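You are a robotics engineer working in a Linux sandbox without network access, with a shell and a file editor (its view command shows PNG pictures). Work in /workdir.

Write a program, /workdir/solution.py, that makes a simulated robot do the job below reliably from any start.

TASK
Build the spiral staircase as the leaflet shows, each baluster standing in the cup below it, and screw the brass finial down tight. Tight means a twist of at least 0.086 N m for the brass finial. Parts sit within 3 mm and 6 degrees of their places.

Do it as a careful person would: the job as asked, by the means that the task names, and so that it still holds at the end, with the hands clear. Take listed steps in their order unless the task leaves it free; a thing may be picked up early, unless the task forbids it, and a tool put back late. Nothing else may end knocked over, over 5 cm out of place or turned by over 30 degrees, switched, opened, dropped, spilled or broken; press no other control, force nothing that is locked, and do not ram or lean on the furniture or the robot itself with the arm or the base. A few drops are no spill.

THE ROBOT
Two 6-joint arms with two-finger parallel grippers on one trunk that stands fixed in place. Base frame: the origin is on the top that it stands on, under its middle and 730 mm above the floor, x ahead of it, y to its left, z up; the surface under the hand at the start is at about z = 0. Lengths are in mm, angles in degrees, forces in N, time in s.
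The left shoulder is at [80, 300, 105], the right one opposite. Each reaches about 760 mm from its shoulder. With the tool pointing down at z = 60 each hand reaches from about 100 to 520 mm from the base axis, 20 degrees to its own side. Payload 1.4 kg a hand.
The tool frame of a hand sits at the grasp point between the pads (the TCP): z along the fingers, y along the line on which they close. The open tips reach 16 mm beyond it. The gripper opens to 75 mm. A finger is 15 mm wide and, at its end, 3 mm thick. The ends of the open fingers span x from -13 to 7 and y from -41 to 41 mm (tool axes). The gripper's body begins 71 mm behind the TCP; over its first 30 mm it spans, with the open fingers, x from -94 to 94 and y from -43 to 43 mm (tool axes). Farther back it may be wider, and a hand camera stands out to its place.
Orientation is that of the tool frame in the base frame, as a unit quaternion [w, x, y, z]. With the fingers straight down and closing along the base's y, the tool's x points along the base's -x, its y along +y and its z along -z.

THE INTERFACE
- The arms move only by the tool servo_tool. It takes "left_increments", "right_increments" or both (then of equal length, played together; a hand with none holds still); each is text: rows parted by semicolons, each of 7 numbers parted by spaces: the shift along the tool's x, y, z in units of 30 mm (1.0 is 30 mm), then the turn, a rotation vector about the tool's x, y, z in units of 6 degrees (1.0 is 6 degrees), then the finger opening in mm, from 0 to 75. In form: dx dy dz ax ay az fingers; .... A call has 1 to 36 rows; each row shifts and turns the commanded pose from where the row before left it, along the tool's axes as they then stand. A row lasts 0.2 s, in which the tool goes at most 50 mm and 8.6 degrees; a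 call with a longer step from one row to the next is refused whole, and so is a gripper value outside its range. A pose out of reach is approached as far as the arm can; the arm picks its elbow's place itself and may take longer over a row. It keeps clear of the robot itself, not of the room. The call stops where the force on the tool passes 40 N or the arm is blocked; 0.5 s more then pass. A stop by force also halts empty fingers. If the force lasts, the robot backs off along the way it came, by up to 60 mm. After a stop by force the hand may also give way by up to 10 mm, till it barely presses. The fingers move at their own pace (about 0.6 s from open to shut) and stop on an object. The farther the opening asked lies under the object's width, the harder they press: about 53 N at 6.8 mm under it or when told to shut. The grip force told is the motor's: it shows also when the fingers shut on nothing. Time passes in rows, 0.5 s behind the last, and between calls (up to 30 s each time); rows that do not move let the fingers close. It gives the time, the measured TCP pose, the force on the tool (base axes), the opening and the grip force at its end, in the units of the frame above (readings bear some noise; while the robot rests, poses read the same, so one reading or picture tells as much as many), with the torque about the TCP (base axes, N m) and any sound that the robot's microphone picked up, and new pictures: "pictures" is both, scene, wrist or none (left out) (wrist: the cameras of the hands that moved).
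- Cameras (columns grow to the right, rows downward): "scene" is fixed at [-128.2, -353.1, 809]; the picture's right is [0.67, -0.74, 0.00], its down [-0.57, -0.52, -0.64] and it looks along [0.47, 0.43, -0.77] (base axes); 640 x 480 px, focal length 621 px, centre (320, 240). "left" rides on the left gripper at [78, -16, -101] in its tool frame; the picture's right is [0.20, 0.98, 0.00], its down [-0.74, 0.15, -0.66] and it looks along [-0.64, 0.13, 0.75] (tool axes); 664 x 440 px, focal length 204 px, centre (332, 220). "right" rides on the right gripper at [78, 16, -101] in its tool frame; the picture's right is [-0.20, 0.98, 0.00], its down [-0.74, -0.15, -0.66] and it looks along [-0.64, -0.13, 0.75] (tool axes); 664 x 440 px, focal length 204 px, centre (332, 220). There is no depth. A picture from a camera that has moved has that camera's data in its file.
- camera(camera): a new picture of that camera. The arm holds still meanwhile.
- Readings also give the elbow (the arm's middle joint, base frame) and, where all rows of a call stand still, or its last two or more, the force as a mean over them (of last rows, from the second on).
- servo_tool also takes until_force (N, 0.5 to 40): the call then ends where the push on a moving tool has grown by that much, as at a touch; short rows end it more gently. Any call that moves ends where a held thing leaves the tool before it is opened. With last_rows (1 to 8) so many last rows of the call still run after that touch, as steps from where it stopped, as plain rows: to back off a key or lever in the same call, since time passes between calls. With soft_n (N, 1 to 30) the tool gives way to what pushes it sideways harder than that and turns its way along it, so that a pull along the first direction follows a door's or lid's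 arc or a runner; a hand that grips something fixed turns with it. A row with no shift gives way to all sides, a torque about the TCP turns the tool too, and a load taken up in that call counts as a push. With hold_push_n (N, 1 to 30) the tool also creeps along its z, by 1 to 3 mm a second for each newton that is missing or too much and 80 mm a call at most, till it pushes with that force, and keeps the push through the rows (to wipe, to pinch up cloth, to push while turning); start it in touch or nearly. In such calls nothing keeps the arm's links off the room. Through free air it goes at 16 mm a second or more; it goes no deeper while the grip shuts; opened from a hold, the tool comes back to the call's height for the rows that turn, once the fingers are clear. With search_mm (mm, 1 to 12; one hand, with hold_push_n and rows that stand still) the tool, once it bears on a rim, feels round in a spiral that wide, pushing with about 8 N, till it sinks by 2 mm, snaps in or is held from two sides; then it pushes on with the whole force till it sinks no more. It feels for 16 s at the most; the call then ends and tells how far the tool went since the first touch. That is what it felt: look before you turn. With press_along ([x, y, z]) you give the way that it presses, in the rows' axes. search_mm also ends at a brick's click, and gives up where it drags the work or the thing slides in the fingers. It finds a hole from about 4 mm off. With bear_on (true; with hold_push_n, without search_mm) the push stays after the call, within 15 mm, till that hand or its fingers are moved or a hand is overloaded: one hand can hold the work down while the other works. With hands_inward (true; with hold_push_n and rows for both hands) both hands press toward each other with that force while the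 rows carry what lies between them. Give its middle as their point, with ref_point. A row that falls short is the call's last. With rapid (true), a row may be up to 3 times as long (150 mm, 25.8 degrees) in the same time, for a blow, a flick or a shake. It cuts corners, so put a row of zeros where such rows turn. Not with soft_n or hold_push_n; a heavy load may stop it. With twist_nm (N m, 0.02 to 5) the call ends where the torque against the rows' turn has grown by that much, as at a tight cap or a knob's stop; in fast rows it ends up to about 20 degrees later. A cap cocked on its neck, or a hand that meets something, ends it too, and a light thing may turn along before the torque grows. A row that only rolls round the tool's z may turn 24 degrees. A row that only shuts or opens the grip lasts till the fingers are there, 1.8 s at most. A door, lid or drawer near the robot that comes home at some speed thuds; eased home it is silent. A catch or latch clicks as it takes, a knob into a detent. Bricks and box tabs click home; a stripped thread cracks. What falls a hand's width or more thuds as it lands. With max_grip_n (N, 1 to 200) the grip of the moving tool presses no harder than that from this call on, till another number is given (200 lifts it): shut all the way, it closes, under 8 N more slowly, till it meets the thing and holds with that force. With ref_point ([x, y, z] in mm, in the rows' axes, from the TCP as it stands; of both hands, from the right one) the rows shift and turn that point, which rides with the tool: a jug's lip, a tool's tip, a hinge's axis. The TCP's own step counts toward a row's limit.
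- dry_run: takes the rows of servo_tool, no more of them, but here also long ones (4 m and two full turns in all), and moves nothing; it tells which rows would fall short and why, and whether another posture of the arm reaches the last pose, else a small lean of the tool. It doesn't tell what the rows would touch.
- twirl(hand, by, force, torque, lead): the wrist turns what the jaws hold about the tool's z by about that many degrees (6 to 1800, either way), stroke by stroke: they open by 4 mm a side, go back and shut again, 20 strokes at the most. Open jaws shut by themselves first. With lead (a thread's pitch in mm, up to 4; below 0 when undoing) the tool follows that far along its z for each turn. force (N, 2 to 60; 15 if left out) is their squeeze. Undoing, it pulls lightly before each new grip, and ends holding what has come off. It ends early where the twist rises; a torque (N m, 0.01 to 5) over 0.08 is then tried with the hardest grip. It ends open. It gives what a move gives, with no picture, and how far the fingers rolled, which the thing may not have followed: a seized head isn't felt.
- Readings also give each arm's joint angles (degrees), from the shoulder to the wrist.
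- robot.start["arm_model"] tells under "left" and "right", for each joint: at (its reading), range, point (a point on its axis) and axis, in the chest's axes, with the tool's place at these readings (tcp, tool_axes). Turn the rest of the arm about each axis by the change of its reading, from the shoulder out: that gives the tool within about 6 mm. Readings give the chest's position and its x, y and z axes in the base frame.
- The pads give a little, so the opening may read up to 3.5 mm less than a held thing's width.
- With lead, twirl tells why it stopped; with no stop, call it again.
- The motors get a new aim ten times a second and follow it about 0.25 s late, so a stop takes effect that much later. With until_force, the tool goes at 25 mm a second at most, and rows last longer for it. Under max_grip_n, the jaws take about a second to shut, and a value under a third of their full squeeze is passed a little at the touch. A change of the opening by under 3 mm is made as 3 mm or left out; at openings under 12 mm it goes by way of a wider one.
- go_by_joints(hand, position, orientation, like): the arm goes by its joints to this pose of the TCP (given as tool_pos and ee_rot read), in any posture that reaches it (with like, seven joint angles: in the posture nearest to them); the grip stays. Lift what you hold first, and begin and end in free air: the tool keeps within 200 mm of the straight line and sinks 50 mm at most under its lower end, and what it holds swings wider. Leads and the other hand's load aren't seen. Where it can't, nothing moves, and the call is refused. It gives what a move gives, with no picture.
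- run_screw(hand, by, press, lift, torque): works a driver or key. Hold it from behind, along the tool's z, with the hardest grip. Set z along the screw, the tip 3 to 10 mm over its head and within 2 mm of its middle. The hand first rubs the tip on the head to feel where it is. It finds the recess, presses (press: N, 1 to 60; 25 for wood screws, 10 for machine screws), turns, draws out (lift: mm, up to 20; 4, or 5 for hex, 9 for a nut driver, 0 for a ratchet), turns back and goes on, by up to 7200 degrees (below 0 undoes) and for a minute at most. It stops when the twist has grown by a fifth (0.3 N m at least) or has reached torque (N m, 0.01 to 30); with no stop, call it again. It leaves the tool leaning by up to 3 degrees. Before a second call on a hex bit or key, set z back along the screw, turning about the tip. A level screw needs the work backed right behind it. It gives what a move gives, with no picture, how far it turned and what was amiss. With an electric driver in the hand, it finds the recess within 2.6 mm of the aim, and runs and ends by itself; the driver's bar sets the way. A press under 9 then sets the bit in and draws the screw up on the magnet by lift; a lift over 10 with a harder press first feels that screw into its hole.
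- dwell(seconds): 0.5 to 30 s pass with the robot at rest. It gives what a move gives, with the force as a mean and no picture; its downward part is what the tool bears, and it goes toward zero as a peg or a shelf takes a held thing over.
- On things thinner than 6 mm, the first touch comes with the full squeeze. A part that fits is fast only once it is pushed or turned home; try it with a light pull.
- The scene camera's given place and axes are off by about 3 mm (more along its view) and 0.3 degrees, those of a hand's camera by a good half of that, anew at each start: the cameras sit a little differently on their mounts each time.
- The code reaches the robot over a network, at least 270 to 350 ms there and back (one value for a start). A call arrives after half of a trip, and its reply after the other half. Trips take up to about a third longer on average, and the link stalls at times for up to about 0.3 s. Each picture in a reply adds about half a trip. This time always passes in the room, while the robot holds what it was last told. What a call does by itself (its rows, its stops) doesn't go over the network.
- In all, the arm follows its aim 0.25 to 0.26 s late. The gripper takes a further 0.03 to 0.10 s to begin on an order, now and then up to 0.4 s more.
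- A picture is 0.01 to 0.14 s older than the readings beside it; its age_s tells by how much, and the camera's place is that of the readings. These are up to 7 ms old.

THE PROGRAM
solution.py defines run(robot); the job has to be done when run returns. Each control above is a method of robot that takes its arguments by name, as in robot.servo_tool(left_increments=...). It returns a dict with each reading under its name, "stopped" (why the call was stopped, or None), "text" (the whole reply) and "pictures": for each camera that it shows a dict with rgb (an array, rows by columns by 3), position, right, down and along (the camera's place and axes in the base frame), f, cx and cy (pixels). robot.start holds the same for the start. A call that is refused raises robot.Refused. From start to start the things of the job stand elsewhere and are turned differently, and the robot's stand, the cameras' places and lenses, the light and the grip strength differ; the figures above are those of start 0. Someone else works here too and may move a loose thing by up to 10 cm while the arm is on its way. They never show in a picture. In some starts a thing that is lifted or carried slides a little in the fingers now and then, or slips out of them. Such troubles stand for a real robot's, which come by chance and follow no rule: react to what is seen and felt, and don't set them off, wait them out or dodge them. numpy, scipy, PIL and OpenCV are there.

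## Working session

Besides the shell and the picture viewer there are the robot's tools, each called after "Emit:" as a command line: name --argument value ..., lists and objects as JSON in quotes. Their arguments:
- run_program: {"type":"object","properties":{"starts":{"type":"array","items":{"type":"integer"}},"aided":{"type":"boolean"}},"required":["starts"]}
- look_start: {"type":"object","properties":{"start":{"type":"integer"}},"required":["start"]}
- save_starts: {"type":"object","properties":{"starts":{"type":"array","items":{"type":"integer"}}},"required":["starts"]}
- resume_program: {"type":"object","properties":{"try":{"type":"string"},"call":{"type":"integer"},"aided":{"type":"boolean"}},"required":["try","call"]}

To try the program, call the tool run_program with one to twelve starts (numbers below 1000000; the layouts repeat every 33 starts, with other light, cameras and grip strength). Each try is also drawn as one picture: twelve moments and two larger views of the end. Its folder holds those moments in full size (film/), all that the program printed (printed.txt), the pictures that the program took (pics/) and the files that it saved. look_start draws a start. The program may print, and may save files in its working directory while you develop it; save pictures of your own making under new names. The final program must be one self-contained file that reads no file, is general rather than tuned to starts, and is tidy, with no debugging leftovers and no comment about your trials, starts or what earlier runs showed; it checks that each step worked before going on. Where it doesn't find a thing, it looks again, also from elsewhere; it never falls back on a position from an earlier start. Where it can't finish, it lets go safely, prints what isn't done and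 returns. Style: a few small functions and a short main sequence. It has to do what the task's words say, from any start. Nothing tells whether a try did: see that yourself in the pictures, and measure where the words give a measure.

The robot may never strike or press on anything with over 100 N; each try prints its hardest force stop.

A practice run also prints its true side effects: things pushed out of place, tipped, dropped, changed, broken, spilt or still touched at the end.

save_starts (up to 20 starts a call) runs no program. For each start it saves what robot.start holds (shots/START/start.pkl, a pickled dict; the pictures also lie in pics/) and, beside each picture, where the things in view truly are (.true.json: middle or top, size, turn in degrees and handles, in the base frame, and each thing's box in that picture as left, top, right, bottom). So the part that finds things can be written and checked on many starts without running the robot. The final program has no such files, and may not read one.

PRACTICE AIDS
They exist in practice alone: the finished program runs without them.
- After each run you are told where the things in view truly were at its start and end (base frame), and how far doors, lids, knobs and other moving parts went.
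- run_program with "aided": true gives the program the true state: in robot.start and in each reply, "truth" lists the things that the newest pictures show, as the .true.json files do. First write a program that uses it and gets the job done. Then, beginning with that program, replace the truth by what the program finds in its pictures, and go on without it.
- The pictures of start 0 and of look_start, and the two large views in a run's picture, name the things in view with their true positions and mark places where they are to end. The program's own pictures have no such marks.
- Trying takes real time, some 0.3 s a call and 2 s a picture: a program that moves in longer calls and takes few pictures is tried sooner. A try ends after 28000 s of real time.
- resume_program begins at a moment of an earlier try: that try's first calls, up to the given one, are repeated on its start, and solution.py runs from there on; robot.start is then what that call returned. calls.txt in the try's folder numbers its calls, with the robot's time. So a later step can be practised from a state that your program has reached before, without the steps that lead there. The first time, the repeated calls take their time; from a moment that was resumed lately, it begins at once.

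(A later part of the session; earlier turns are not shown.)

```bash
cd /workdir; cat src/a_geometry.py src/c_arm.py src/d_room.py
```

```text
"""Builds the spiral staircase: newel post, seven treads, landing, sleeve and finial."""
from collections import Counter
from contextlib import suppress
from functools import cached_property, lru_cache
from itertools import chain

import cv2
import numpy as np
from numpy.linalg import inv, norm
from scipy.optimize import least_squares
from scipy.sparse.csgraph import dijkstra
from scipy.spatial import ConvexHull


class Trouble(Exception):
    """A step that did not work."""


# ---------------------------------------------------------------- poses (4 x 4, mm and degrees)

def shift(x=0.0, y=0.0, z=0.0):
    pose = np.eye(4)
    pose[:3, 3] = x, y, z
    return pose


def turn(x=0.0, y=0.0, z=0.0):
    pose = np.eye(4)
    pose[:3, :3] = cv2.Rodrigues(np.radians([x, y, z]))[0]
    return pose


def rotation(pose):
    return np.degrees(cv2.Rodrigues(np.ascontiguousarray(pose[:3, :3]))[0].ravel())


def about(point, motion):
    return shift(*point) @ motion @ shift(*-np.asarray(point))


def place(pose, points):
    """Points, or beads (x, y, z, radius), carried by a pose or by each of an array of poses."""
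    points = np.asarray(points, float)
    offset = pose[..., :3, 3] if pose.ndim == 2 else pose[..., None, :3, 3]
    moved = points[..., :3] @ np.swapaxes(pose[..., :3, :3], -1, -2) + offset
    return np.concatenate([moved, points[..., 3:] + 0 * moved[..., :1]], -1)


def unit(vectors):
    return vectors / (norm(vectors, axis=-1, keepdims=True) + 1e-9)


def polar(radius, angle, z):
    return np.array([radius * np.cos(np.radians(angle)), radius * np.sin(np.radians(angle)), z])


def bearing(vector):
    return np.degrees(np.arctan2(vector[1], vector[0]))


def wrap(angle):
    return (angle + 180) % 360 - 180


def between(start, end, step=10.0, angle=4.0):
    """Poses along the straight way from start (left out) to end."""
    move, spin = end[:3, 3] - start[:3, 3], rotation(inv(start) @ end)
    count = int(np.ceil(max(norm(move) / step, norm(spin) / angle, 1e-6)))
    return [shift(*move * i / count) @ start @ turn(*spin * i / count) for i in range(1, count + 1)]


def from_reading(position, quaternion):
    w, axis = quaternion[0], np.array(quaternion[1:])
    return shift(*position) @ turn(*unit(axis) * np.degrees(2 * np.arctan2(norm(axis), w)))


def quaternion_of(pose):
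    spin = rotation(pose)
    half = np.radians(norm(spin)) / 2
    return [float(v) for v in (np.cos(half), *unit(spin) * np.sin(half))]


# ---------------------------------------------------------------- kinematics

DOWN = np.diag([-1.0, 1, -1, 1])
LOWEST = np.array([-148, -88, 2, -88, 2, -118.0])
HIGHEST = np.array([173, 118, 175, 88, 178, 118.0])
WRIST_TO_TCP = np.array([44, 0, 166.3])


def tool(position, heading, lean):
    """Tool pose whose fingers lean from straight down toward the heading, the camera trailing."""
    return shift(*position) @ turn(z=heading) @ turn(y=-lean) @ DOWN


def joint_turns(axis, angles):
    a, b = (axis + 1) % 3, (axis + 2) % 3
    poses = np.zeros(np.shape(angles) + (4, 4)) + np.eye(4)
    cos, sin = np.cos(np.radians(angles)), np.sin(np.radians(angles))
    poses[..., a, a], poses[..., a, b], poses[..., b, a], poses[..., b, b] = cos, -sin, sin, cos
    return poses


def links(side, joints):
    """Frames of shoulder, elbow, forearm's end and tool; side is 1 for the left arm, -1 for the right."""
    q = np.moveaxis(np.asarray(joints, float), -1, 0)
    shoulder = shift(60, 300 * side, 105) @ joint_turns(2, -side * q[0]) @ shift(x=20)
    elbow = shoulder @ joint_turns(1, q[1]) @ shift(z=264)
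    forearm = elbow @ joint_turns(1, q[2] - 90) @ shift(245, 0, 60)
    wrist = forearm @ joint_turns(1, q[3] - 90) @ shift(z=-74) @ joint_turns(0, side * (q[4] - 90))
    return shoulder, elbow, forearm, wrist @ joint_turns(2, side * q[5]) @ DOWN @ shift(*WRIST_TO_TCP)


def forward(side, joints):
    return links(side, joints)[-1]


def inverse(side, poses):
    """Joint angles for tool poses; very large where a pose is out of reach."""
    poses = np.asarray(poses)
    wrist = poses[..., :3, 3] - poses[..., :3, :3] @ WRIST_TO_TCP - [60, 300 * side, 105]
    azimuth = np.degrees(np.arctan2(wrist[..., 1], wrist[..., 0]))
    local = joint_turns(2, -azimuth) @ poses @ DOWN
    pitch = np.arctan2(local[..., 0, 2], local[..., 2, 2])
    swing = np.arcsin(np.clip(-local[..., 1, 2], -1, 1))
    roll = np.arctan2(local[..., 1, 0], local[..., 1, 1])
    x = np.hypot(wrist[..., 0], wrist[..., 1]) - 20 + 74 * np.sin(pitch)
    z = wrist[..., 2] + 74 * np.cos(pitch)
    forearm = np.hypot(245, 60)
    cos = (x * x + z * z - 264 ** 2 - forearm ** 2) / (2 * 264 * forearm)
    bend = np.arccos(np.clip(cos, -1, 1))
    q2 = np.degrees(np.arctan2(x, z) - np.arctan2(forearm * np.sin(bend), 264 + forearm * cos))
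    q3 = np.degrees(bend + np.arctan2(60, 245))
    joints = np.stack([-side * azimuth, q2, q3, np.degrees(pitch) + 180 - q2 - q3,
                       90 + side * np.degrees(swing), side * np.degrees(roll)], -1)
    return np.where(np.abs(cos)[..., None] < 0.985, joints, 999.0)


def slack(joints):
    """Degrees left to the nearest joint limit."""
    return np.minimum(joints - LOWEST, HIGHEST - joints).min(-1)


# ---------------------------------------------------------------- arms

FRICTION = np.array([0.45, 0.75, 1.0, 1.1, 0.7, 0.7])  # degrees by which each joint trails its command
SHAKE = FRICTION * [1, 1, -1, 1, 1, 1]


class Arm:
    """One arm. Poses are true ones: `bias` corrects the joint readings, `stand` the place of its foot."""

    def __init__(self, robot, name):
        self.robot, self.name, self.side = robot, name, 1 if name == "left" else -1
        self.root = np.array([60, 300 * self.side, 0])
        self.reply, self.opening = robot.start, 75.0
        self.load = self.hold = None  # the part in the hand, with its pose in the tool's frame, and the grip on it
        self.bias, self.stand, self.droop = np.zeros(6), np.eye(4), np.zeros(6)
        self.aim = self.sent = self.reading()
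        self.mount = self.given_mount = inv(self.pose()) @ camera_pose(robot.start["pictures"][name])

    def reading(self):
        return np.delete(self.reply[self.name + "_joint angles"], 2)

    def width(self):
        return self.reply[self.name + "_opening"]

    def holding(self):
        return self.hold is not None and max(1.2, self.hold.width - 4) < self.width() < self.hold.width + 4

    def frames(self, joints):
        return [self.stand @ frame for frame in links(self.side, joints + self.bias)]

    def pose(self):
        return self.frames(self.reading())[-1]

    def goal(self):
        return self.frames(self.aim)[-1]

    def solve(self, poses):
        return inverse(self.side, inv(self.stand) @ poses) - self.bias

    def anchor(self):
        """Ties the robot's commanded pose to the aim kept here."""
        self.sent, self.droop = np.clip(self.aim, LOWEST + 0.5, HIGHEST - 0.5), np.zeros(6)
        pose = forward(self.side, self.sent)
        self.reply = self.robot.go_by_joints(hand=self.name, position=pose[:3, 3].tolist(), orientation=quaternion_of(pose))

    def follow(self, path, **options):
        """Moves through joint positions, one to a row."""
        for first in range(0, len(path), 36):
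            part = np.array(path[first:first + 36])
            sent = np.clip(part - self.droop, LOWEST + 0.5, HIGHEST - 0.5)
            poses = forward(self.side, [self.sent, *sent])
            rows = [[*step[:3, 3] / 30, *rotation(step) / 6, self.opening] for step in inv(poses[:-1]) @ poses[1:]]
            text = ";".join(" ".join(f"{value:.6f}" for value in row) for row in rows)
            self.reply = self.robot.servo_tool(**{self.name + "_increments": text}, **options)
            self.aim, self.sent = part[-1], sent[-1]
            if self.reply["stopped"] or any("reach" in key for key in self.reply):
                self.aim = self.sent = self.reading()
                raise Trouble(f"the {self.name} arm was stopped: {self.reply['stopped'] or 'out of reach'}")
            if self.load and not self.holding():
                raise Trouble(f"the {self.load.kind.name} has slipped from the {self.name} hand")

    def swing(self, start, end, step=35.0):
        """The rows of a straight way in joint space."""
        for count in range(1, 200):
            path = np.linspace(start, end, count + 1)
            poses = forward(self.side, path)
            if all(norm(move[:3, 3]) <= step and norm(rotation(move)) <= 7 for move in inv(poses[:-1]) @ poses[1:]):
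                break
        return list(path[1:])

    def rows(self, poses):
        path = self.solve(poses)
        if slack(path).min() < 0:
            raise Trouble(f"the {self.name} arm cannot reach a pose")
        return list(path)

    def line(self, pose, step=10.0, angle=4.0):
        """The rows of a straight way in space."""
        return self.rows(between(self.goal(), pose, step, angle))

    def settle(self, path=(), strength=1.5):
        """Follows the path, then frees the joints from their friction with a fading shake."""
        end = path[-1] if len(path) else self.aim
        sizes = np.repeat(np.linspace(strength, 0.6, 6) * (-1) ** np.arange(6), 2)
        self.follow([*path, *(end + size * SHAKE for size in sizes), end])

    def tremble(self, path, strength=1.2):
        """Follows the path with a light shake, which keeps the joints from sticking."""
        self.settle([q + strength * (-1) ** (i // 2) * SHAKE for i, q in enumerate(path)] + [path[-1]], strength)

    def trim(self, tolerance=2.0):
        """Makes up for the sag of the joints, in free air."""
        for _ in range(2):
            if norm((self.pose() - self.goal())[:3, 3]) > tolerance:
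                self.droop = np.clip(self.droop + 0.7 * (self.reading() - self.aim), -1.5, 1.5)
                self.settle()

    def reach(self, pose, tolerance=2.0):
        """Goes straight to a pose through free air."""
        self.settle(self.line(pose))
        self.trim(tolerance)

    def grip(self, opening, force=200):
        self.opening = opening
        self.follow([self.aim], max_grip_n=force)

    def look(self):
        view = View(self.robot.camera(camera=self.name)["pictures"][self.name])
        view.arm, view.joints, view.opening = self, self.reading(), round(self.width())
        return self.place_view(view)

    def place_view(self, view):
        pose = self.frames(view.joints)[-1]
        view.pose, view.hand = pose @ self.mount, [(hand_solids(view.opening), pose)]
        return view


def calibrate(arm, sightings, bases):
    """Corrects an arm's model by its (joints, base in the camera, index into bases) sightings.

    The first pose of the base stays as it is. Gives the others refined, and how badly it all agrees."""
    joints, seen, indices = (np.array(column) for column in zip(*sightings))
    doubt = np.r_[np.repeat([2.5, 1.5, 0.2, 20, 1], [6, 3, 3, 3, 2]), np.tile([30, 30, 2, 1, 1, 10], len(bases) - 1)]

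    def apply(x):
        arm.bias, arm.mount = x[:6].copy(), arm.given_mount @ shift(*x[6:9]) @ turn(*x[9:12])
        arm.stand = shift(*x[12:15]) @ about(arm.root, turn(*x[15:17]))
        return np.array([bases[0], *(base @ shift(*by[:3]) @ turn(*by[3:]) for base, by in zip(bases[1:], x[17:].reshape(-1, 6)))])

    def misses(x):
        poses = apply(x)[indices] @ inv(arm.mount @ seen)
        return np.r_[np.ravel(arm.solve(poses) - joints) / 0.15, x / doubt]

    fit = least_squares(misses, 0 * doubt, loss="soft_l1", x_scale=doubt, max_nfev=40)
    return list(apply(fit.x)), fit.cost


# ---------------------------------------------------------------- keeping clear of things

LINK_BEADS = [[(-20, 0, -75, 48), (0, 0, 0, 52)],
              [(0, 0, -205, 42), (0, 0, -150, 36), (0, 0, -100, 36), (0, 0, -55, 48), (0, 0, 0, 58)],
              [(-205, 0, -15, 50), (-155, 0, 0, 36), (-105, 0, 0, 36), (-55, 0, 0, 42), (0, 0, 0, 60)],
              [(-44, 0, -125, 42), (-44, 0, -170, 42), (-105, 0, -168, 48)]]
HAND_BEADS = [(-44, 0, -85, 66), (-22, 0, -45, 60), (0, 0, 0, 44)]


def arm_beads(arm, joints):
    """Beads round an arm's links and its camera (the last four), and the tool's pose."""
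    frames = arm.frames(joints)
    camera = [(x, -18 * arm.side, -116, radius) for x, radius in ((10, 12), (35, 12), (60, 12), (90, 24))]
    groups = [place(frame, beads) for frame, beads in zip(frames, LINK_BEADS)]
    return np.concatenate([*groups, place(frames[-1], camera)], -2), frames[-1]


def bead_gaps(beads, others):
    """For each set of beads, the narrowest gap to the other beads."""
    beads, others = np.float32(beads), np.float32(others)
    squares = ((beads[..., :3] ** 2).sum(-1)[..., None] + (others[..., None, :, :3] ** 2).sum(-1)
               - 2 * beads[..., :3] @ np.swapaxes(others[..., :3], -1, -2))
    return ((np.sqrt(abs(squares)) - others[..., None, :, 3]).min(-1) - beads[..., 3]).min(-1)


def plane_gaps(beads, planes):
    """For each set of beads, the narrowest gap to the convex body that the planes bound."""
    planes = np.asarray(planes, float)
    return ((beads[..., :3] @ planes[:, :3].T + planes[:, 3]).max(-1) - beads[..., 3]).min(-1)


def hand_gaps(beads, poses, opening):
    """For each tool pose and its set of beads, the narrowest gap between them and the hand."""
    local = place(inv(poses), beads)
    rows, columns = np.nonzero((abs(local[..., :3] - [-44, 0, -60]) - local[..., 3:] < [72, 75, 96]).all(-1))
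    gaps = np.full(len(poses), 40.0)
    for solid in hand_solids(opening):
        np.minimum.at(gaps, rows, plane_gaps(local[rows, columns, None], solid.planes))
    return gaps


def trail(before, end):
    """The chain of nodes that a shortest-path search found to the end."""
    return [end] if before[end] < 0 else [*trail(before, before[end]), end]


class Room:
    """The arms, and everything that they have to keep clear of."""

    def __init__(self, robot):
        self.robot, self.dice = robot, np.random.default_rng(0)
        self.left, self.right = self.arms = Arm(robot, "left"), Arm(robot, "right")
        self.loose, self.built, self.walls, self.failures = [], [], [], Counter()
        camera = robot.start["pictures"]["scene"]["position"]
        self.mast = np.vstack([string((0, 0, 15), (0, 0, 60), 50, 45), string((0, 0, 100), (0, 0, 420), 36, 40),
                               string((0, 0, 60), camera, 30, 40)[:20]])

    @property
    def base(self):
        return self.built[0].pose

    @property
    def parts(self):
        return self.built + self.loose

    def missing(self, kind):
        known = [*self.parts, *(arm.load for arm in self.arms if arm.load)]
        return ORDER.count(kind) - sum(part.kind is kind for part in known)

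    def scene(self):
        return View(self.robot.camera(camera="scene")["pictures"]["scene"])

    def move_base(self, pose):
        motion = pose @ inv(self.base)
        for part in self.built:
            part.pose = motion @ part.pose

    def next_seat(self, kind):
        """Where the next part belongs, and how far above that it meets the socket or the pole."""
        below = self.built[-1]
        if kind is NEWEL:
            return self.base @ shift(*polar(REACH, SOCKET, 0)), 10.0
        seat = self.base @ turn(z=FIRST_CUP) if below.kind is NEWEL else below.pose @ shift(z=below.kind.height) @ turn(z=PITCH)
        return seat, POLE - (inv(self.base) @ seat)[2, 3]

    def clearance(self, arm, joints, opening=None, load=None, parts=None, floor=-8):
        """The narrowest gap for each joint position. load: a part with its pose in the tool's frame."""
        joints, opening = np.atleast_2d(joints), round(arm.opening if opening is None else opening)
        other = self.right if arm is self.left else self.left
        others, other_pose = arm_beads(other, other.aim)
        others = np.vstack([others, place(other_pose, HAND_BEADS), *([place(other_pose, other.load.beads())] if other.load else [])])
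        things = np.vstack([self.mast, others + [0, 0, 0, 15], *(part.beads() for part in (self.parts if parts is None else parts))])
        corners = np.pad(np.vstack([solid.corners for solid in hand_solids(opening)]), ((0, 0), (0, 1)))
        gaps, possible = np.full(len(joints), -99.0), np.flatnonzero(slack(joints) >= 2)
        for first in range(0, len(possible), 64):
            beads, poses = arm_beads(arm, joints[possible[first:first + 64]])
            moving = beads[:, 2:] if load is None else np.hstack([beads[:, 2:], place(poses, load.beads())])
            outermost = np.hstack([moving, place(poses, corners)])
            gaps[possible[first:first + 64]] = np.min([
                bead_gaps(moving, things), bead_gaps(moving[:, 13:], beads[:, :6]),
                hand_gaps(things, poses, opening), hand_gaps(beads[:, :6], poses, opening),
                plane_gaps(outermost[:, 9:], [(0, 0, 1, -floor)]), plane_gaps(beads[:, 2:], [(0, 0, 1, -12)]),
                *(plane_gaps(outermost, wall) for wall in self.walls)], 0)
        return gaps

    def comfort(self, arm, poses, **options):
        """For any array of tool poses, the lesser of the gap to other things and the play left in the joints."""
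        joints = arm.solve(poses).reshape(-1, 6)
        return np.minimum(self.clearance(arm, joints, **options), 2 * slack(joints) - 4).reshape(np.shape(poses)[:-2])

    def route(self, arm, goal, floor):
        """Joint positions by which straight moves lead to the goal clear of everything."""
        @lru_cache(maxsize=None)
        def free(i, j):
            way = np.linspace(stops[i], stops[j], int(abs(stops[i] - stops[j]).max() / 2.5) + 2)
            gaps = self.clearance(arm, way, load=arm.load, floor=floor)
            share = np.linspace(0, 1, len(way))
            return (gaps >= np.minimum(14, np.minimum(gaps[0] - 1 + 8 * share, gaps[-1] - 1 + 8 * share[::-1]))).all()

        stops = arm.solve([tool(arm.root + polar(radius, azimuth, z), azimuth, lean) for azimuth in range(-100, 101, 20)
                           for radius in (170, 250, 340, 430) for z, lean in ((160, 10), (240, 30), (320, 45), (270, 70))])
        stops = np.array([arm.aim, *stops[self.clearance(arm, stops, load=arm.load, floor=floor) > 15], goal])
        lengths = norm(stops[:, None] - stops, axis=2) + 10
        for _ in range(600):
            way = trail(dijkstra(lengths, indices=0, return_predecessors=True)[1], len(stops) - 1)
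            blocked = [leg for leg in zip(way, way[1:]) if not free(*leg)]
            if not blocked:
                break
            lengths[tuple(np.transpose(blocked))] = 0
        if blocked or way[0] != 0:
            raise Trouble(f"the {arm.name} arm finds no free way")
        return stops[way]

    def travel(self, arm, goal, floor=20):
        """Takes the arm to a joint position and lets it come to rest there."""
        route = self.route(arm, goal, floor)
        arm.anchor()
        arm.settle([row for start, end in zip(route, route[1:]) for row in (*arm.swing(start, end), end)])

    def park(self, arm):
        """Folds an arm out of the other's way."""
        places = arm.solve([tool(arm.root + polar(180, arm.side * azimuth, 250), arm.side * azimuth, 35) for azimuth in (20, 0, -20)])
        goal = places[np.argmax(self.clearance(arm, places, load=arm.load) > 20)]
        if abs(goal - arm.aim).max() > 1:
            self.travel(arm, goal)
```

```bash
cd /workdir; cat src/b_vision.py src/b_zparts.py
```

```text
# ---------------------------------------------------------------- pictures

GREEN, BRASS, WOOD, FREE = range(4)  # layers of a picture


def shades(rgb):
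    """For green and for brass, a value that is low on a part and higher beside it."""
    red, green, blue = np.moveaxis(rgb, -1, 0)
    return np.stack([red, 255 * (blue + 4) / (red + green + 8)], -1)


def tints(rgb):
    """The shades, made independent of how bright the light is."""
    values = np.log(shades(rgb) + 8) * np.float32([0.7, 1.3])
    values[..., GREEN] += 1.5 * np.log((rgb[..., 0] + 8) / (rgb[..., 1] + 8))
    return values


class View:
    """A picture together with the pose of the camera that took it."""

    def __init__(self, picture, pose=None, hand=()):
        self.rgb, self.hand = np.ascontiguousarray(picture["rgb"], np.uint8), hand
        self.focal, self.centre = picture["f"], np.array([picture["cx"], picture["cy"]]) - 0.5
        self.pose = camera_pose(picture) if pose is None else pose

    @cached_property
    def marks(self):
        """How much each pixel stands out as green or brass, looks like wood, and is left free by the hand."""
        red, green, blue = np.moveaxis(np.float32(self.rgb) + 8, -1, 0)
        dark, brass, tinged = (cv2.morphologyEx(blur(image, 0.5), cv2.MORPH_BLACKHAT, np.ones((35, 35)))
                               for image in (*np.moveaxis(tints(np.float32(self.rgb)), -1, 0), np.log(red / green)))
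        marks = np.clip(np.dstack([np.minimum(dark / 1.3, tinged / 0.3), brass - 0.4]), 0, 1)
        marks = blur(0.5 * (marks + cv2.dilate(marks, np.ones((3, 3)))), 0.8)
        marks = np.dstack([marks, np.clip(np.log(red / blue), 0, 0.55), np.ones_like(red)])
        for solids, pose in self.hand:
            for solid in solids:
                corners = np.clip(self.project(place(pose, solid.corners)), -9999, 9999).astype(np.int32)
                cv2.fillConvexPoly(marks, cv2.convexHull(corners), (0, 0, 0, 0))
        return np.uint8(255 * marks)

    def marks_at(self, points):
        return sample(self.marks, self.project(points)) / 255

    @property
    def eye(self):
        return self.pose[:3, 3]

    def project(self, points):
        local = (points - self.eye) @ self.pose[:3, :3]
        return local[..., :2] / np.maximum(local[..., 2:], 1e-3) * self.focal + self.centre

    def inside(self, pixels, margin=3):
        return ((pixels > margin) & (pixels < np.array(self.rgb.shape[1::-1]) - 1 - margin)).all(-1)

    def on_level(self, pixels, level):
        """Where the pixels' rays meet the x-y plane of a pose."""
        rays = np.c_[(pixels - self.centre) / self.focal, np.ones(len(pixels))] @ self.pose[:3, :3].T
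        drop = np.minimum(rays @ level[:3, 2], -1e-3)
        return self.eye + rays * ((level[:3, 3] - self.eye) @ level[:3, 2] / drop)[:, None]


def camera_pose(picture):
    u, _, vt = np.linalg.svd(np.array([picture["right"], picture["down"], picture["along"]]).T)
    pose = shift(*picture["position"])
    pose[:3, :3] = u @ vt
    return pose


def sample(image, pixels):
    """Bilinear values of an image at any array of pixels; zero outside."""
    flat = np.clip(pixels.reshape(-1, 2), -9, 9999).astype(np.float32)
    grid = np.resize(flat, (len(flat) // 1000 + 1, 1000, 2))
    values = np.float32(cv2.remap(image, grid, None, cv2.INTER_LINEAR))
    return values.reshape(-1, *image.shape[2:])[:len(flat)].reshape(pixels.shape[:-1] + image.shape[2:])


def blur(image, sigma):
    return cv2.GaussianBlur(image, (0, 0), sigma)


def align(view, pose, points, pixels, normals, prior, doubt, scale, outline=False):
    """Moves a pose so that its points project onto the lines through the pixels.

    doubt: how far the pose may be from the prior, as (x, y, z, turn x, turn y, turn z)."""
    weights = np.diag(np.append(0.25 / np.asarray(doubt, float), 1.0 if outline else 1e3) ** 2)
    halo = 0.0
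    for _ in range(5):
        world = place(pose, points)
        local = (world - view.eye) @ view.pose[:3, :3]
        miss = ((view.project(world) - pixels) * normals).sum(1) + halo
        slope = np.c_[normals, -(normals * local[:, :2]).sum(1) / local[:, 2]] * (view.focal / local[:, 2:])
        slope = slope @ view.pose[:3, :3].T
        slope = np.c_[slope, np.radians(np.cross(world - pose[:3, 3], slope)), np.ones(len(miss))]
        trust = slope.T / (1 + (miss / scale) ** 2) ** 2
        away = np.r_[pose[:3, 3] - prior[:3, 3], rotation(pose @ inv(prior)), halo]
        step = -np.linalg.solve(trust @ slope + weights, trust @ miss + weights @ away)
        pose = shift(*step[:3]) @ about(pose[:3, 3], turn(*step[3:6])) @ pose
        halo += step[6]
    return pose, miss


# ---------------------------------------------------------------- the tiled base (origin: foot of the pole)

TILE, DECK, POLE = 19.5, 14.0, 204.0


def lattice(half):
    i, j = np.mgrid[-half:half + 1, -half:half + 1].reshape(2, -1)
    return np.c_[i, j, 0 * i] * TILE


def tile_corners(view):
    """Pixels where two red and two white tiles meet."""
    red, grey, blue = cv2.split(np.float32(view.rgb))
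    smooth = blur(np.log(grey + 10), 1.2)
    xx, yy, xy = (cv2.Sobel(smooth, cv2.CV_32F, *order) for order in ((2, 0), (0, 2), (1, 1)))
    saddle = xy ** 2 - xx * yy
    peaks = (saddle == cv2.dilate(saddle, np.ones((5, 5)))) & (saddle > 0.006)
    redness = blur((red - 2 * grey + blue) / (red + grey + blue + 20), 1)
    colourful = cv2.morphologyEx(redness, cv2.MORPH_GRADIENT, np.ones((9, 9))) > 0.022
    pixels = np.argwhere(peaks & colourful)[:, ::-1].astype(np.float32)
    pixels = pixels[view.inside(pixels, 5)]
    if not len(pixels):
        return pixels
    pixels = cv2.cornerSubPix(grey, pixels.reshape(-1, 1, 2).copy(), (3, 3), (-1, -1), (3, 30, 0.01)).reshape(-1, 2)
    angles = np.arange(16) * np.pi / 8
    ring = sample(smooth, pixels[:, None] + 3 * np.c_[np.cos(angles), np.sin(angles)])
    symmetric = (ring[:, :8] - ring[:, 8:]).std(1) < 0.6 * ring.std(1)
    return pixels[symmetric & (sample(saddle, pixels) > 0.6 * ring.var(1))]


def match_tiles(view, corners, pose, grid, radii):
    """Fits a pose to the tile corners, spreading from its origin; also tells which grid points agree."""
    prior, agree = pose, np.zeros(len(grid), bool)
    for radius, scale in radii:
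        gaps = norm(place(inv(pose), view.on_level(corners, pose))[None] - grid[:, None], axis=2)
        near = (gaps.min(1) < 0.3 * TILE) & (norm(grid, axis=1) < radius * TILE)
        if near.sum() < 4:
            break
        pose, miss = align(view, pose, grid[near].repeat(2, 0), corners[gaps.argmin(1)[near]].repeat(2, 0),
                           np.tile(np.eye(2), (near.sum(), 1)), prior, [8, 8, 8, 2, 2, 2], scale)
        agree[:] = False
        agree[near] = norm(miss.reshape(-1, 2), axis=1) < 0.5
    return pose, agree


def track_base(view, expected):
    """The base's pose as a view shows it near where it is expected, and how many corners agree."""
    corners = tile_corners(view)
    if len(corners) < 4:
        return expected, 0
    pose, agree = match_tiles(view, corners, expected, lattice(3), [(5, 4), (5, 1.5), (5, 0.6), (5, 0.4)])
    return pose, agree.sum()


def tile_edges(view, expected):
    """The tiles near where they are expected, in the form in which `trace` gives edges, or None."""
    pose, count = track_base(view, expected)
    points, normals = lattice(2).repeat(4, 0), np.tile([[1, 0], [0, 1], [-1, 0], [0, -1]], (25, 1))
    return (points, view.project(place(pose, points)), normals) if count >= 10 else None


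def find_base(view):
    """The base's pose, up to a half turn, where a view shows all four of its sides; else None."""
    corners = tile_corners(view)
    ground = view.on_level(corners, shift(z=DECK))
    offsets = ground[None] - ground[:, None]
    neighbours = abs(norm(offsets, axis=2) - TILE) < 3.5
    for seed in sorted(np.flatnonzero(neighbours.sum(1) == 4), key=lambda i: norm(ground[i] - view.eye))[:9:2]:
        yaw = np.degrees(np.angle(np.exp(4j * np.radians(bearing(offsets[seed, neighbours[seed]].T))).sum())) / 4
        pose, agree = match_tiles(view, corners, shift(*ground[seed]) @ turn(z=yaw), lattice(6),
                                  [(1.5, 4), (2.5, 2), (3.5, 1.5), (5, 1), (9, 1), (9, 0.5)])
        counts = np.lib.stride_tricks.sliding_window_view(agree.reshape(13, 13), (7, 7)).sum((2, 3)).ravel()
        second, best = np.argsort(counts)[-2:]
        if counts[best] >= max(22, counts[second] + 1):
            pose = pose @ shift(*lattice(3)[best])
            even, odd = (sample(view.rgb, view.project(place(pose, lattice(3)[::2] + [5, side, 0])))[:, 1]
                         for side in (5, -5))
            return track_base(view, pose @ turn(z=90 * (np.median(even - odd) < 0)))[0]
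    return None


# ---------------------------------------------------------------- solids and their outlines

class Solid:
    """The convex hull of some points. Without a colour it only hides what lies behind it."""

    def __init__(self, points, colour=None):
        hull = ConvexHull(np.vstack([np.reshape(group, (-1, 3)) for group in points]))
        self.colour, self.facets, self.corners = colour, hull.equations, hull.points[hull.vertices]
        self.planes = np.unique(hull.equations.round(5), axis=0)
        self.pairs = np.c_[np.arange(len(hull.simplices)).repeat(3), hull.neighbors.ravel()]
        self.edges = hull.points[hull.simplices[:, [[1, 2], [0, 2], [0, 1]]].reshape(-1, 2)]

    def outline(self, eye):
        """Points along the silhouette seen from eye, and their outward normals."""
        facing = self.facets @ np.append(eye, 1) > 0
        starts, ends = np.moveaxis(self.edges[facing[self.pairs[:, 0]] & ~facing[self.pairs[:, 1]]], 1, 0)
        normals = unit(np.cross(ends - starts, starts - eye))
        normals *= np.sign(((starts - self.corners.mean(0)) * normals).sum(1))[:, None]
        lengths = norm(np.cross(ends - starts, unit(starts - eye)), axis=1)
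        total = np.cumsum(lengths)
        marks = np.arange(1.0, total[-1], 2.5) if len(total) else total
        edge = np.searchsorted(total, marks)
        return ends[edge] + (starts - ends)[edge] * ((total[edge] - marks) / lengths[edge])[:, None], normals[edge]

    def hides(self, eye, points, margin=0.7):
        """Which points lie behind the solid or, if it is dark green, in front of it too."""
        rate = (points - eye) @ self.planes[:, :3].T
        time = (margin - self.planes @ np.append(eye, 1)) / np.where(abs(rate) < 1e-9, 1e-9, rate)
        enter, leave = np.where(rate < 0, time, 0).max(1), np.where(rate >= 0, time, 9).min(1)
        return (enter < leave) & ((enter < 1) | (self.colour == GREEN))


def ring(radius, z, centre=(0, 0, 0)):
    count = 24 if radius > 4 else 12
    return np.array([polar(radius * (1 + 3.3 / count ** 2), 360 * i / count, z) for i in range(count)]) + centre


def post(centre, radius, bottom, top, colour=GREEN):
    return Solid([ring(radius, bottom, centre), ring(radius, top, centre)], colour)


def bar(start, end, radius):
    way = np.subtract(end, start)
    frame = shift(*start) @ turn(z=bearing(way)) @ turn(y=np.degrees(np.arccos(unit(way)[2])))
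    return Solid(place(frame, [ring(radius, 0), ring(radius, norm(way))]), GREEN)


def ball(centre, radius, colour):
    heights = np.sin(np.radians(np.arange(-80, 81, 20)))
    return Solid([ring(radius * np.sqrt(1 - h * h), radius * h, centre) for h in heights], colour)


def box(xs, ys, zs, colour=None, pose=np.eye(4)):
    return Solid(place(pose, [(x, y, z) for x in xs for y in ys for z in zs]), colour)


def outline(eye, solids, pose, others=()):
    """The visible silhouette of a part in its own frame: points, normals and colours."""
    local, rows = place(inv(pose), eye), []
    for index, solid in enumerate(solids):
        if solid.colour is not None:
            points, normals = solid.outline(local)
            rows.append(np.c_[points, normals, np.full((len(points), 2), (solid.colour, index))])
    rows = np.vstack(rows)
    for index, solid in enumerate(solids):
        rows = rows[~solid.hides(local, rows[:, :3]) | (rows[:, 7] == index)]
    for other_solids, other_pose in others:
        for solid in other_solids:
            rows = rows[~solid.hides(place(inv(other_pose), eye), place(inv(other_pose) @ pose, rows[:, :3]), 1.5)]
    return rows[:, :3], rows[:, 3:6], rows[:, 6].astype(int)


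def image_normals(view, pose, points, normals):
    """Where outline points show in the picture, and the outward direction there."""
    world, normals = place(pose, points), normals @ pose[:3, :3].T
    return view.project(world), unit(normals @ view.pose[:3, :2])


def edge_support(view, pixels, outward, colours):
    """How well the picture turns from the part's colour to another across each outline point."""
    inner, outer = (tints(sample(view.rgb, pixels + side * outward)) for side in (-1.1, 1.1))
    rise = np.where(colours == GREEN, outer[..., 0] - inner[..., 0], outer[..., 1] - inner[..., 1])
    return np.clip(rise / 0.4, -0.5, 1) * view.inside(pixels)


def slide(view, pose, points, normals, colours, reach):
    """Shifts a pose across the line of sight, by up to reach mm, to where its outline fits best."""
    middle = place(pose, points.mean(0))
    sight = middle - view.eye
    across = unit(np.cross(sight, view.pose[:3, 1]))
    steps = np.arange(-1, 1.001, 1 / np.ceil(reach * view.focal / (sight @ view.pose[:3, 2]) / 1.2)) * reach
    moves = np.stack(np.meshgrid(steps, steps), -1).reshape(-1, 2) @ [across, unit(np.cross(sight, across))]
    outward = image_normals(view, pose, points, normals)[1]
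    support = edge_support(view, view.project(place(pose, points) + moves[:, None]), outward, colours).mean(1)
    return shift(*moves[np.argmax(support - 0.04 * (norm(moves, axis=1) / reach) ** 2)]) @ pose


def find_edges(view, pixels, outward, colours, reach):
    """For each outline point, the nearest step from dark to bright along its normal."""
    steps = np.arange(-reach - 0.75, reach + 0.76, 0.25)
    line = pixels[:, None] + outward[:, None] * steps[:, None]
    tangent = outward[:, None, ::-1] * [1, -1]
    profile = sum(shades(sample(view.rgb, line + tangent * aside)) for aside in (-0.7, 0, 0.7)) / 3
    profile = profile[np.arange(len(pixels)), :, colours]
    rise = profile[:, 6:] - profile[:, :-6]
    contrast, steps = rise / (profile[:, 6:] + profile[:, :-6] + 12), steps[3:-3]
    peak = np.argmax(np.minimum(contrast, 0.15 + 0.4 * contrast) * np.exp(-0.5 * (steps / reach) ** 2), 1)
    weight = np.where(abs(steps - steps[peak][:, None]) < 1.1, np.maximum(rise, 0) ** 3, 0)
    found = pixels + outward * (weight @ steps / (weight.sum(1) + 1e-6))[:, None]
    return found, (contrast[np.arange(len(pixels)), peak] > 0.08) & view.inside(pixels, reach + 1)


def trace(view, solids, pose, doubt, reach=0, others=()):
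    """Fits a part's outline in one view: its pose, the share of the outline found, and the edges found."""
    prior, others = pose, [*others, *view.hand]
    for stage, search in enumerate((3, 2.5, 2, 1.5, 1.5, 1.2)):
        if stage % 2 == 0:
            points, normals, colours = outline(view.eye, solids, pose, others)
            if view.inside(view.project(place(pose, points))).sum() < 8:
                return prior, 0.0, None
        if stage == 0 and reach:
            pose = slide(view, pose, points, normals, colours, reach)
        pixels, outward = image_normals(view, pose, points, normals)
        found, used = find_edges(view, pixels, outward, colours, search)
        edges = points[used], found[used], outward[used]
        pose, miss = align(view, pose, *edges, prior, doubt, 0.6 * search, True)
    share = (abs(miss) < 0.5).sum() / max(view.inside(pixels).sum(), 0.6 * len(points))
    return pose, share, [column[abs(miss) < 1] for column in edges]


def fuse(sightings, poses, doubts, camera_doubt=(2.5, 2.5, 2.5, 0.3, 0.3, 0.3)):
    """Poses that agree best with (view, number of the pose, edges) sightings. The first view sets the frame."""
    views = list(dict.fromkeys(view for view, _, _ in sightings))
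    spread = np.r_[np.ravel(doubts), np.tile(camera_doubt, len(views) - 1), np.full(len(sightings), 0.3)]

    def moved(pose, by):
        return shift(*by[:3]) @ about(pose[:3, 3], turn(*by[3:])) @ pose

    def misses(x):
        steps, halos = np.split(x * spread, [-len(sightings)])
        steps = steps.reshape(-1, 6)
        errors = [np.eye(4), *(moved(view.pose, by) @ inv(view.pose) for view, by in zip(views[1:], steps[len(poses):]))]
        found = [((view.project(place(errors[views.index(view)] @ moved(poses[i], steps[i]), points)) - pixels)
                  * normals).sum(1) + halo for (view, i, (points, pixels, normals)), halo in zip(sightings, halos)]
        return np.r_[np.arcsinh(np.concatenate(found) / 0.4) * 0.6, x]

    steps = least_squares(misses, 0 * spread, method="lm", max_nfev=12 * len(spread)).x * spread
    return [moved(pose, steps[6 * i:6 * i + 6]) for i, pose in enumerate(poses)]


# ---------------------------------------------------------------- the parts (origin: bottom of the bore) and the hand

REACH, RISE, PITCH = 61.0, 17.0, 30.0  # from the pole to a baluster; height and angle from one tread to the next
KNOB, RAIL_END = (REACH, 0, 70.6), (55.8, -24.7, 57.1)
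LANDING_POSTS = (0, 26.8, 53.6, 80.6)
FIRST_CUP, SOCKET = -75.0, -108.0  # bearings on the base


def plate(last):
    angles = np.linspace(-4, last, 6)
    return Solid([(polar(68, a, z), polar(2, a, z)) for a in angles for z in (13, RISE)])


def baluster(angle, bottom):
    foot = polar(REACH, angle, 0)
    return [post(foot, 1.73, bottom, 72), ball(foot + [0, 0, 73.4], 2.4, GREEN)]


def string(start, end, radius, spacing=7):
    """Beads (x, y, z, radius) along a line."""
    count = round(norm(np.subtract(end, start)) / spacing) + 1
    return np.c_[np.linspace(start, end, count), np.full(count, radius)]


def plate_beads(last):
    return [(*polar(r, a, 15), 6) for r in (30, 47, 62) for a in np.linspace(8, last - 5, round(r * last / 700))]


class Grip:
    """A way to take a part: the tool's pose in the part's frame, the part's width there, and how unwelcome it is.

    Once the fingers have closed it counts as its `held` grip: a slanted one turns the part, a round part has no front."""

    def __init__(self, pose, width, cost, held=None, play=16):
        self.pose, self.width, self.cost, self.held, self.opening = pose, width, cost, held or self, round(width + play)


def grips(point, headings, leans, width, back=0, cost=0, slant=None):
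    square = [Grip(tool(point, heading, lean) @ shift(z=-back), width, cost) for heading in headings for lean in leans]
    return square + [Grip(about(point, turn(*side * np.array(slant))) @ grip.pose, width, cost + 50, grip, 28)
                     for grip in square if slant for side in (-1, -0.5, 0.5, 1)]


def round_grips(height, width, leans, back=0):
    """The grips on a round part: from all sides as it stands, and from above as it lies."""
    standing = grips((0, 0, height), [0], leans, width, back)
    return [*standing, *(Grip(turn(z=a) @ grip.pose, width, 0, grip) for grip in standing for a in range(20, 360, 20)),
            *grips((0, 0, height), [0], range(60, 136, 15), width, 7, 10, slant=(36, 0, 0)),
            *grips((0, 0, height), [180], range(-135, -44, 15), width, 7, 20, slant=(36, 0, 0))]


class Kind:
    """A sort of part: solids for fitting its outline, beads for finding it and for keeping clear of it."""

    def __init__(self, name, height, solids, beads, more_beads=(), ups=((-1, 0, 0),), grips=()):
        self.name, self.height, self.solids, self.colour, self.grips = name, height, solids, solids[0].colour, grips
        self.skeleton, self.beads = np.vstack(beads), np.vstack([*beads, *more_beads])
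        self.corners = np.vstack([solid.corners for solid in solids])
        self.round = not self.beads[:, :2].any()
        self.share = 0.42 if self.colour == BRASS else 0.62  # of its outline that has to show for it to count as found
        self.proud = 7.0 if self.colour == BRASS else 0.0  # how far over its seat it stands until it is screwed down
        self.rests = [self.resting(np.array(up, float)) for up in [(0, 0, 1), *ups]]

    def resting(self, up):
        """The pose in which it lies on the table with a direction up and its first bead over the origin."""
        pose = turn(*unit(np.cross(up, (0, 0, 1))) * np.degrees(np.arccos(unit(up)[2])))
        return shift(*-place(pose, self.beads[0])[:2], -place(pose, self.corners)[:, 2].min()) @ pose


STEP = [post((0, 0, 0), 8.85, 0, RISE), box((8, 54.9), (-1.5, 1.5), (1.3, 13), GREEN),
        bar(KNOB, RAIL_END, 1.46), *baluster(0, 1.5)]
STEP_BEADS = [(0, 0, 8.5, 10.5), string((18, 0, 6), (48, 0, 6), 5, 10),
              string((REACH, 0, 24), (REACH, 0, 73), 2.5), string(KNOB, RAIL_END, 2)[1:]]
STEP_GRIPS = [*grips((REACH, 0, 34), range(-185, -34, 15), (50, 58), 3.5, back=10, cost=15),
              *grips((0, 0, 11), (*range(-30, 61, 15), *range(150, 241, 15)), (-20, 0, 20, 40, 56, 62), 17.7, back=9, cost=15),
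              *grips((58.4, -12.4, 60), (-12, 168), range(-20, 61, 10), 28.4, cost=30)]
RAILS = [(polar(REACH, a, 70.2), polar(REACH, b, 70.2)) for a, b in zip(LANDING_POSTS, LANDING_POSTS[1:])]
LEANS = (40, 50, 60, 35, 20, 5, -10, -25)

TREAD = Kind("tread", RISE, [*STEP, plate(34.5), post(polar(REACH, PITCH, 0), 4.55, RISE, 20.3)],
             STEP_BEADS, plate_beads(34.5), [(-6, -30, 95), (40, -75, -52), (-12, 92, 38), (59, 38, -71)],
             [*grips(polar(REACH, -3.5, 62), (78, -102), LEANS, 3.5, slant=(0, 0, 36)), *STEP_GRIPS])
LANDING = Kind("landing", RISE, [*STEP, plate(86), *(bar(*ends, 1.46) for ends in RAILS),
                                 *(solid for angle in LANDING_POSTS[1:] for solid in baluster(angle, RISE))],
               [*STEP_BEADS, *(string(*ends, 2)[1:-1] for ends in RAILS),
                *(string(polar(REACH, a, 24), polar(REACH, a, 73), 2.5) for a in LANDING_POSTS[1:])],
               plate_beads(86), [(-5, -19, 98), (59, 46, -67), (98, -20, -7), (-12, 92, 38), (-84, -53, -8)],
               [*grips(polar(REACH, 77, 62), (157, -23), LEANS, 3.5, slant=(0, 0, 36)),
                *(grip for a in LANDING_POSTS[:3] for grip in grips(polar(59.5, a, 62), (a + 90, a - 90), LEANS, 6)),
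                *STEP_GRIPS])
SLEEVE = Kind("sleeve", 56, [post((0, 0, 0), 6.5, 0, 56)], [string((0, 0, 6), (0, 0, 51), 7)],
              grips=round_grips(42, 13, (40, 50, 20)))
NEWEL = Kind("newel post", 68, [post((0, 0, 0), 3.45, 10, 57), post((0, 0, 0), 2.45, 0, 10), ball((0, 0, 63.3), 4.3, BRASS)],
             [string((0, 0, 16), (0, 0, 58), 4.5)], [(0, 0, 4, 4.5), (0, 0, 65, 5)],
             grips=round_grips(44, 7, (30, 40, 20)))
FINIAL = Kind("finial", 34, [post((0, 0, 0), 8.3, 0, 17, BRASS), ball((0, 0, 26.6), 7.4, BRASS)],
              [string((0, 0, 5), (0, 0, 27), 9)], ups=[(-1, 0, 0), (-1, 0, 0.35), (-1, 0, -0.35)],
              grips=round_grips(10, 16.6, (45,), 7))
BASE = Kind("base", 0, [post(polar(REACH, SOCKET, 0), 6, 0, 10), post(polar(REACH, FIRST_CUP, 0), 4.4, 0, 3.5)],
            [string((0, 0, 0), (0, 0, POLE - 3), 4),
             *(string((x, -66, -12), (x, 66, -12), 15, 22) for x in range(-66, 67, 22))])
ORDER = [NEWEL, *[TREAD] * 7, LANDING, SLEEVE, FINIAL]


class Part:
    """A part and its pose; `lost` if it has to be looked for."""

    def __init__(self, kind, pose, lost=False):
        self.kind, self.pose, self.lost = kind, pose, lost

    def beads(self):
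        return place(self.pose, self.kind.beads)

    def middle(self):
        return place(self.pose, self.kind.skeleton[:, :3]).mean(0)


@lru_cache(maxsize=None)
def hand_solids(opening):
    """The fingers and the gripper's body, in the tool's frame."""
    sections = [(16, -6, 0, 3), (-12, -24, 0, 8), (-45, -50, 3, 22), (-71, -72, 3, 25)]
    fingers = [Solid([(x, side * (opening / 2 + y), z) for z, back, inner, outer in sections
                      for x in (back, 7) for y in (inner, outer)]) for side in (1, -1)]
    half = max(45, opening / 2 + 26)
    body = Solid([(x, y, z) for x, front in ((-96, -58), (9, -69)) for y in (-half, half) for z in (front, -97)])
    return [*fingers, body, post((-44, 0, 0), 32, -135, -95, None)]
```

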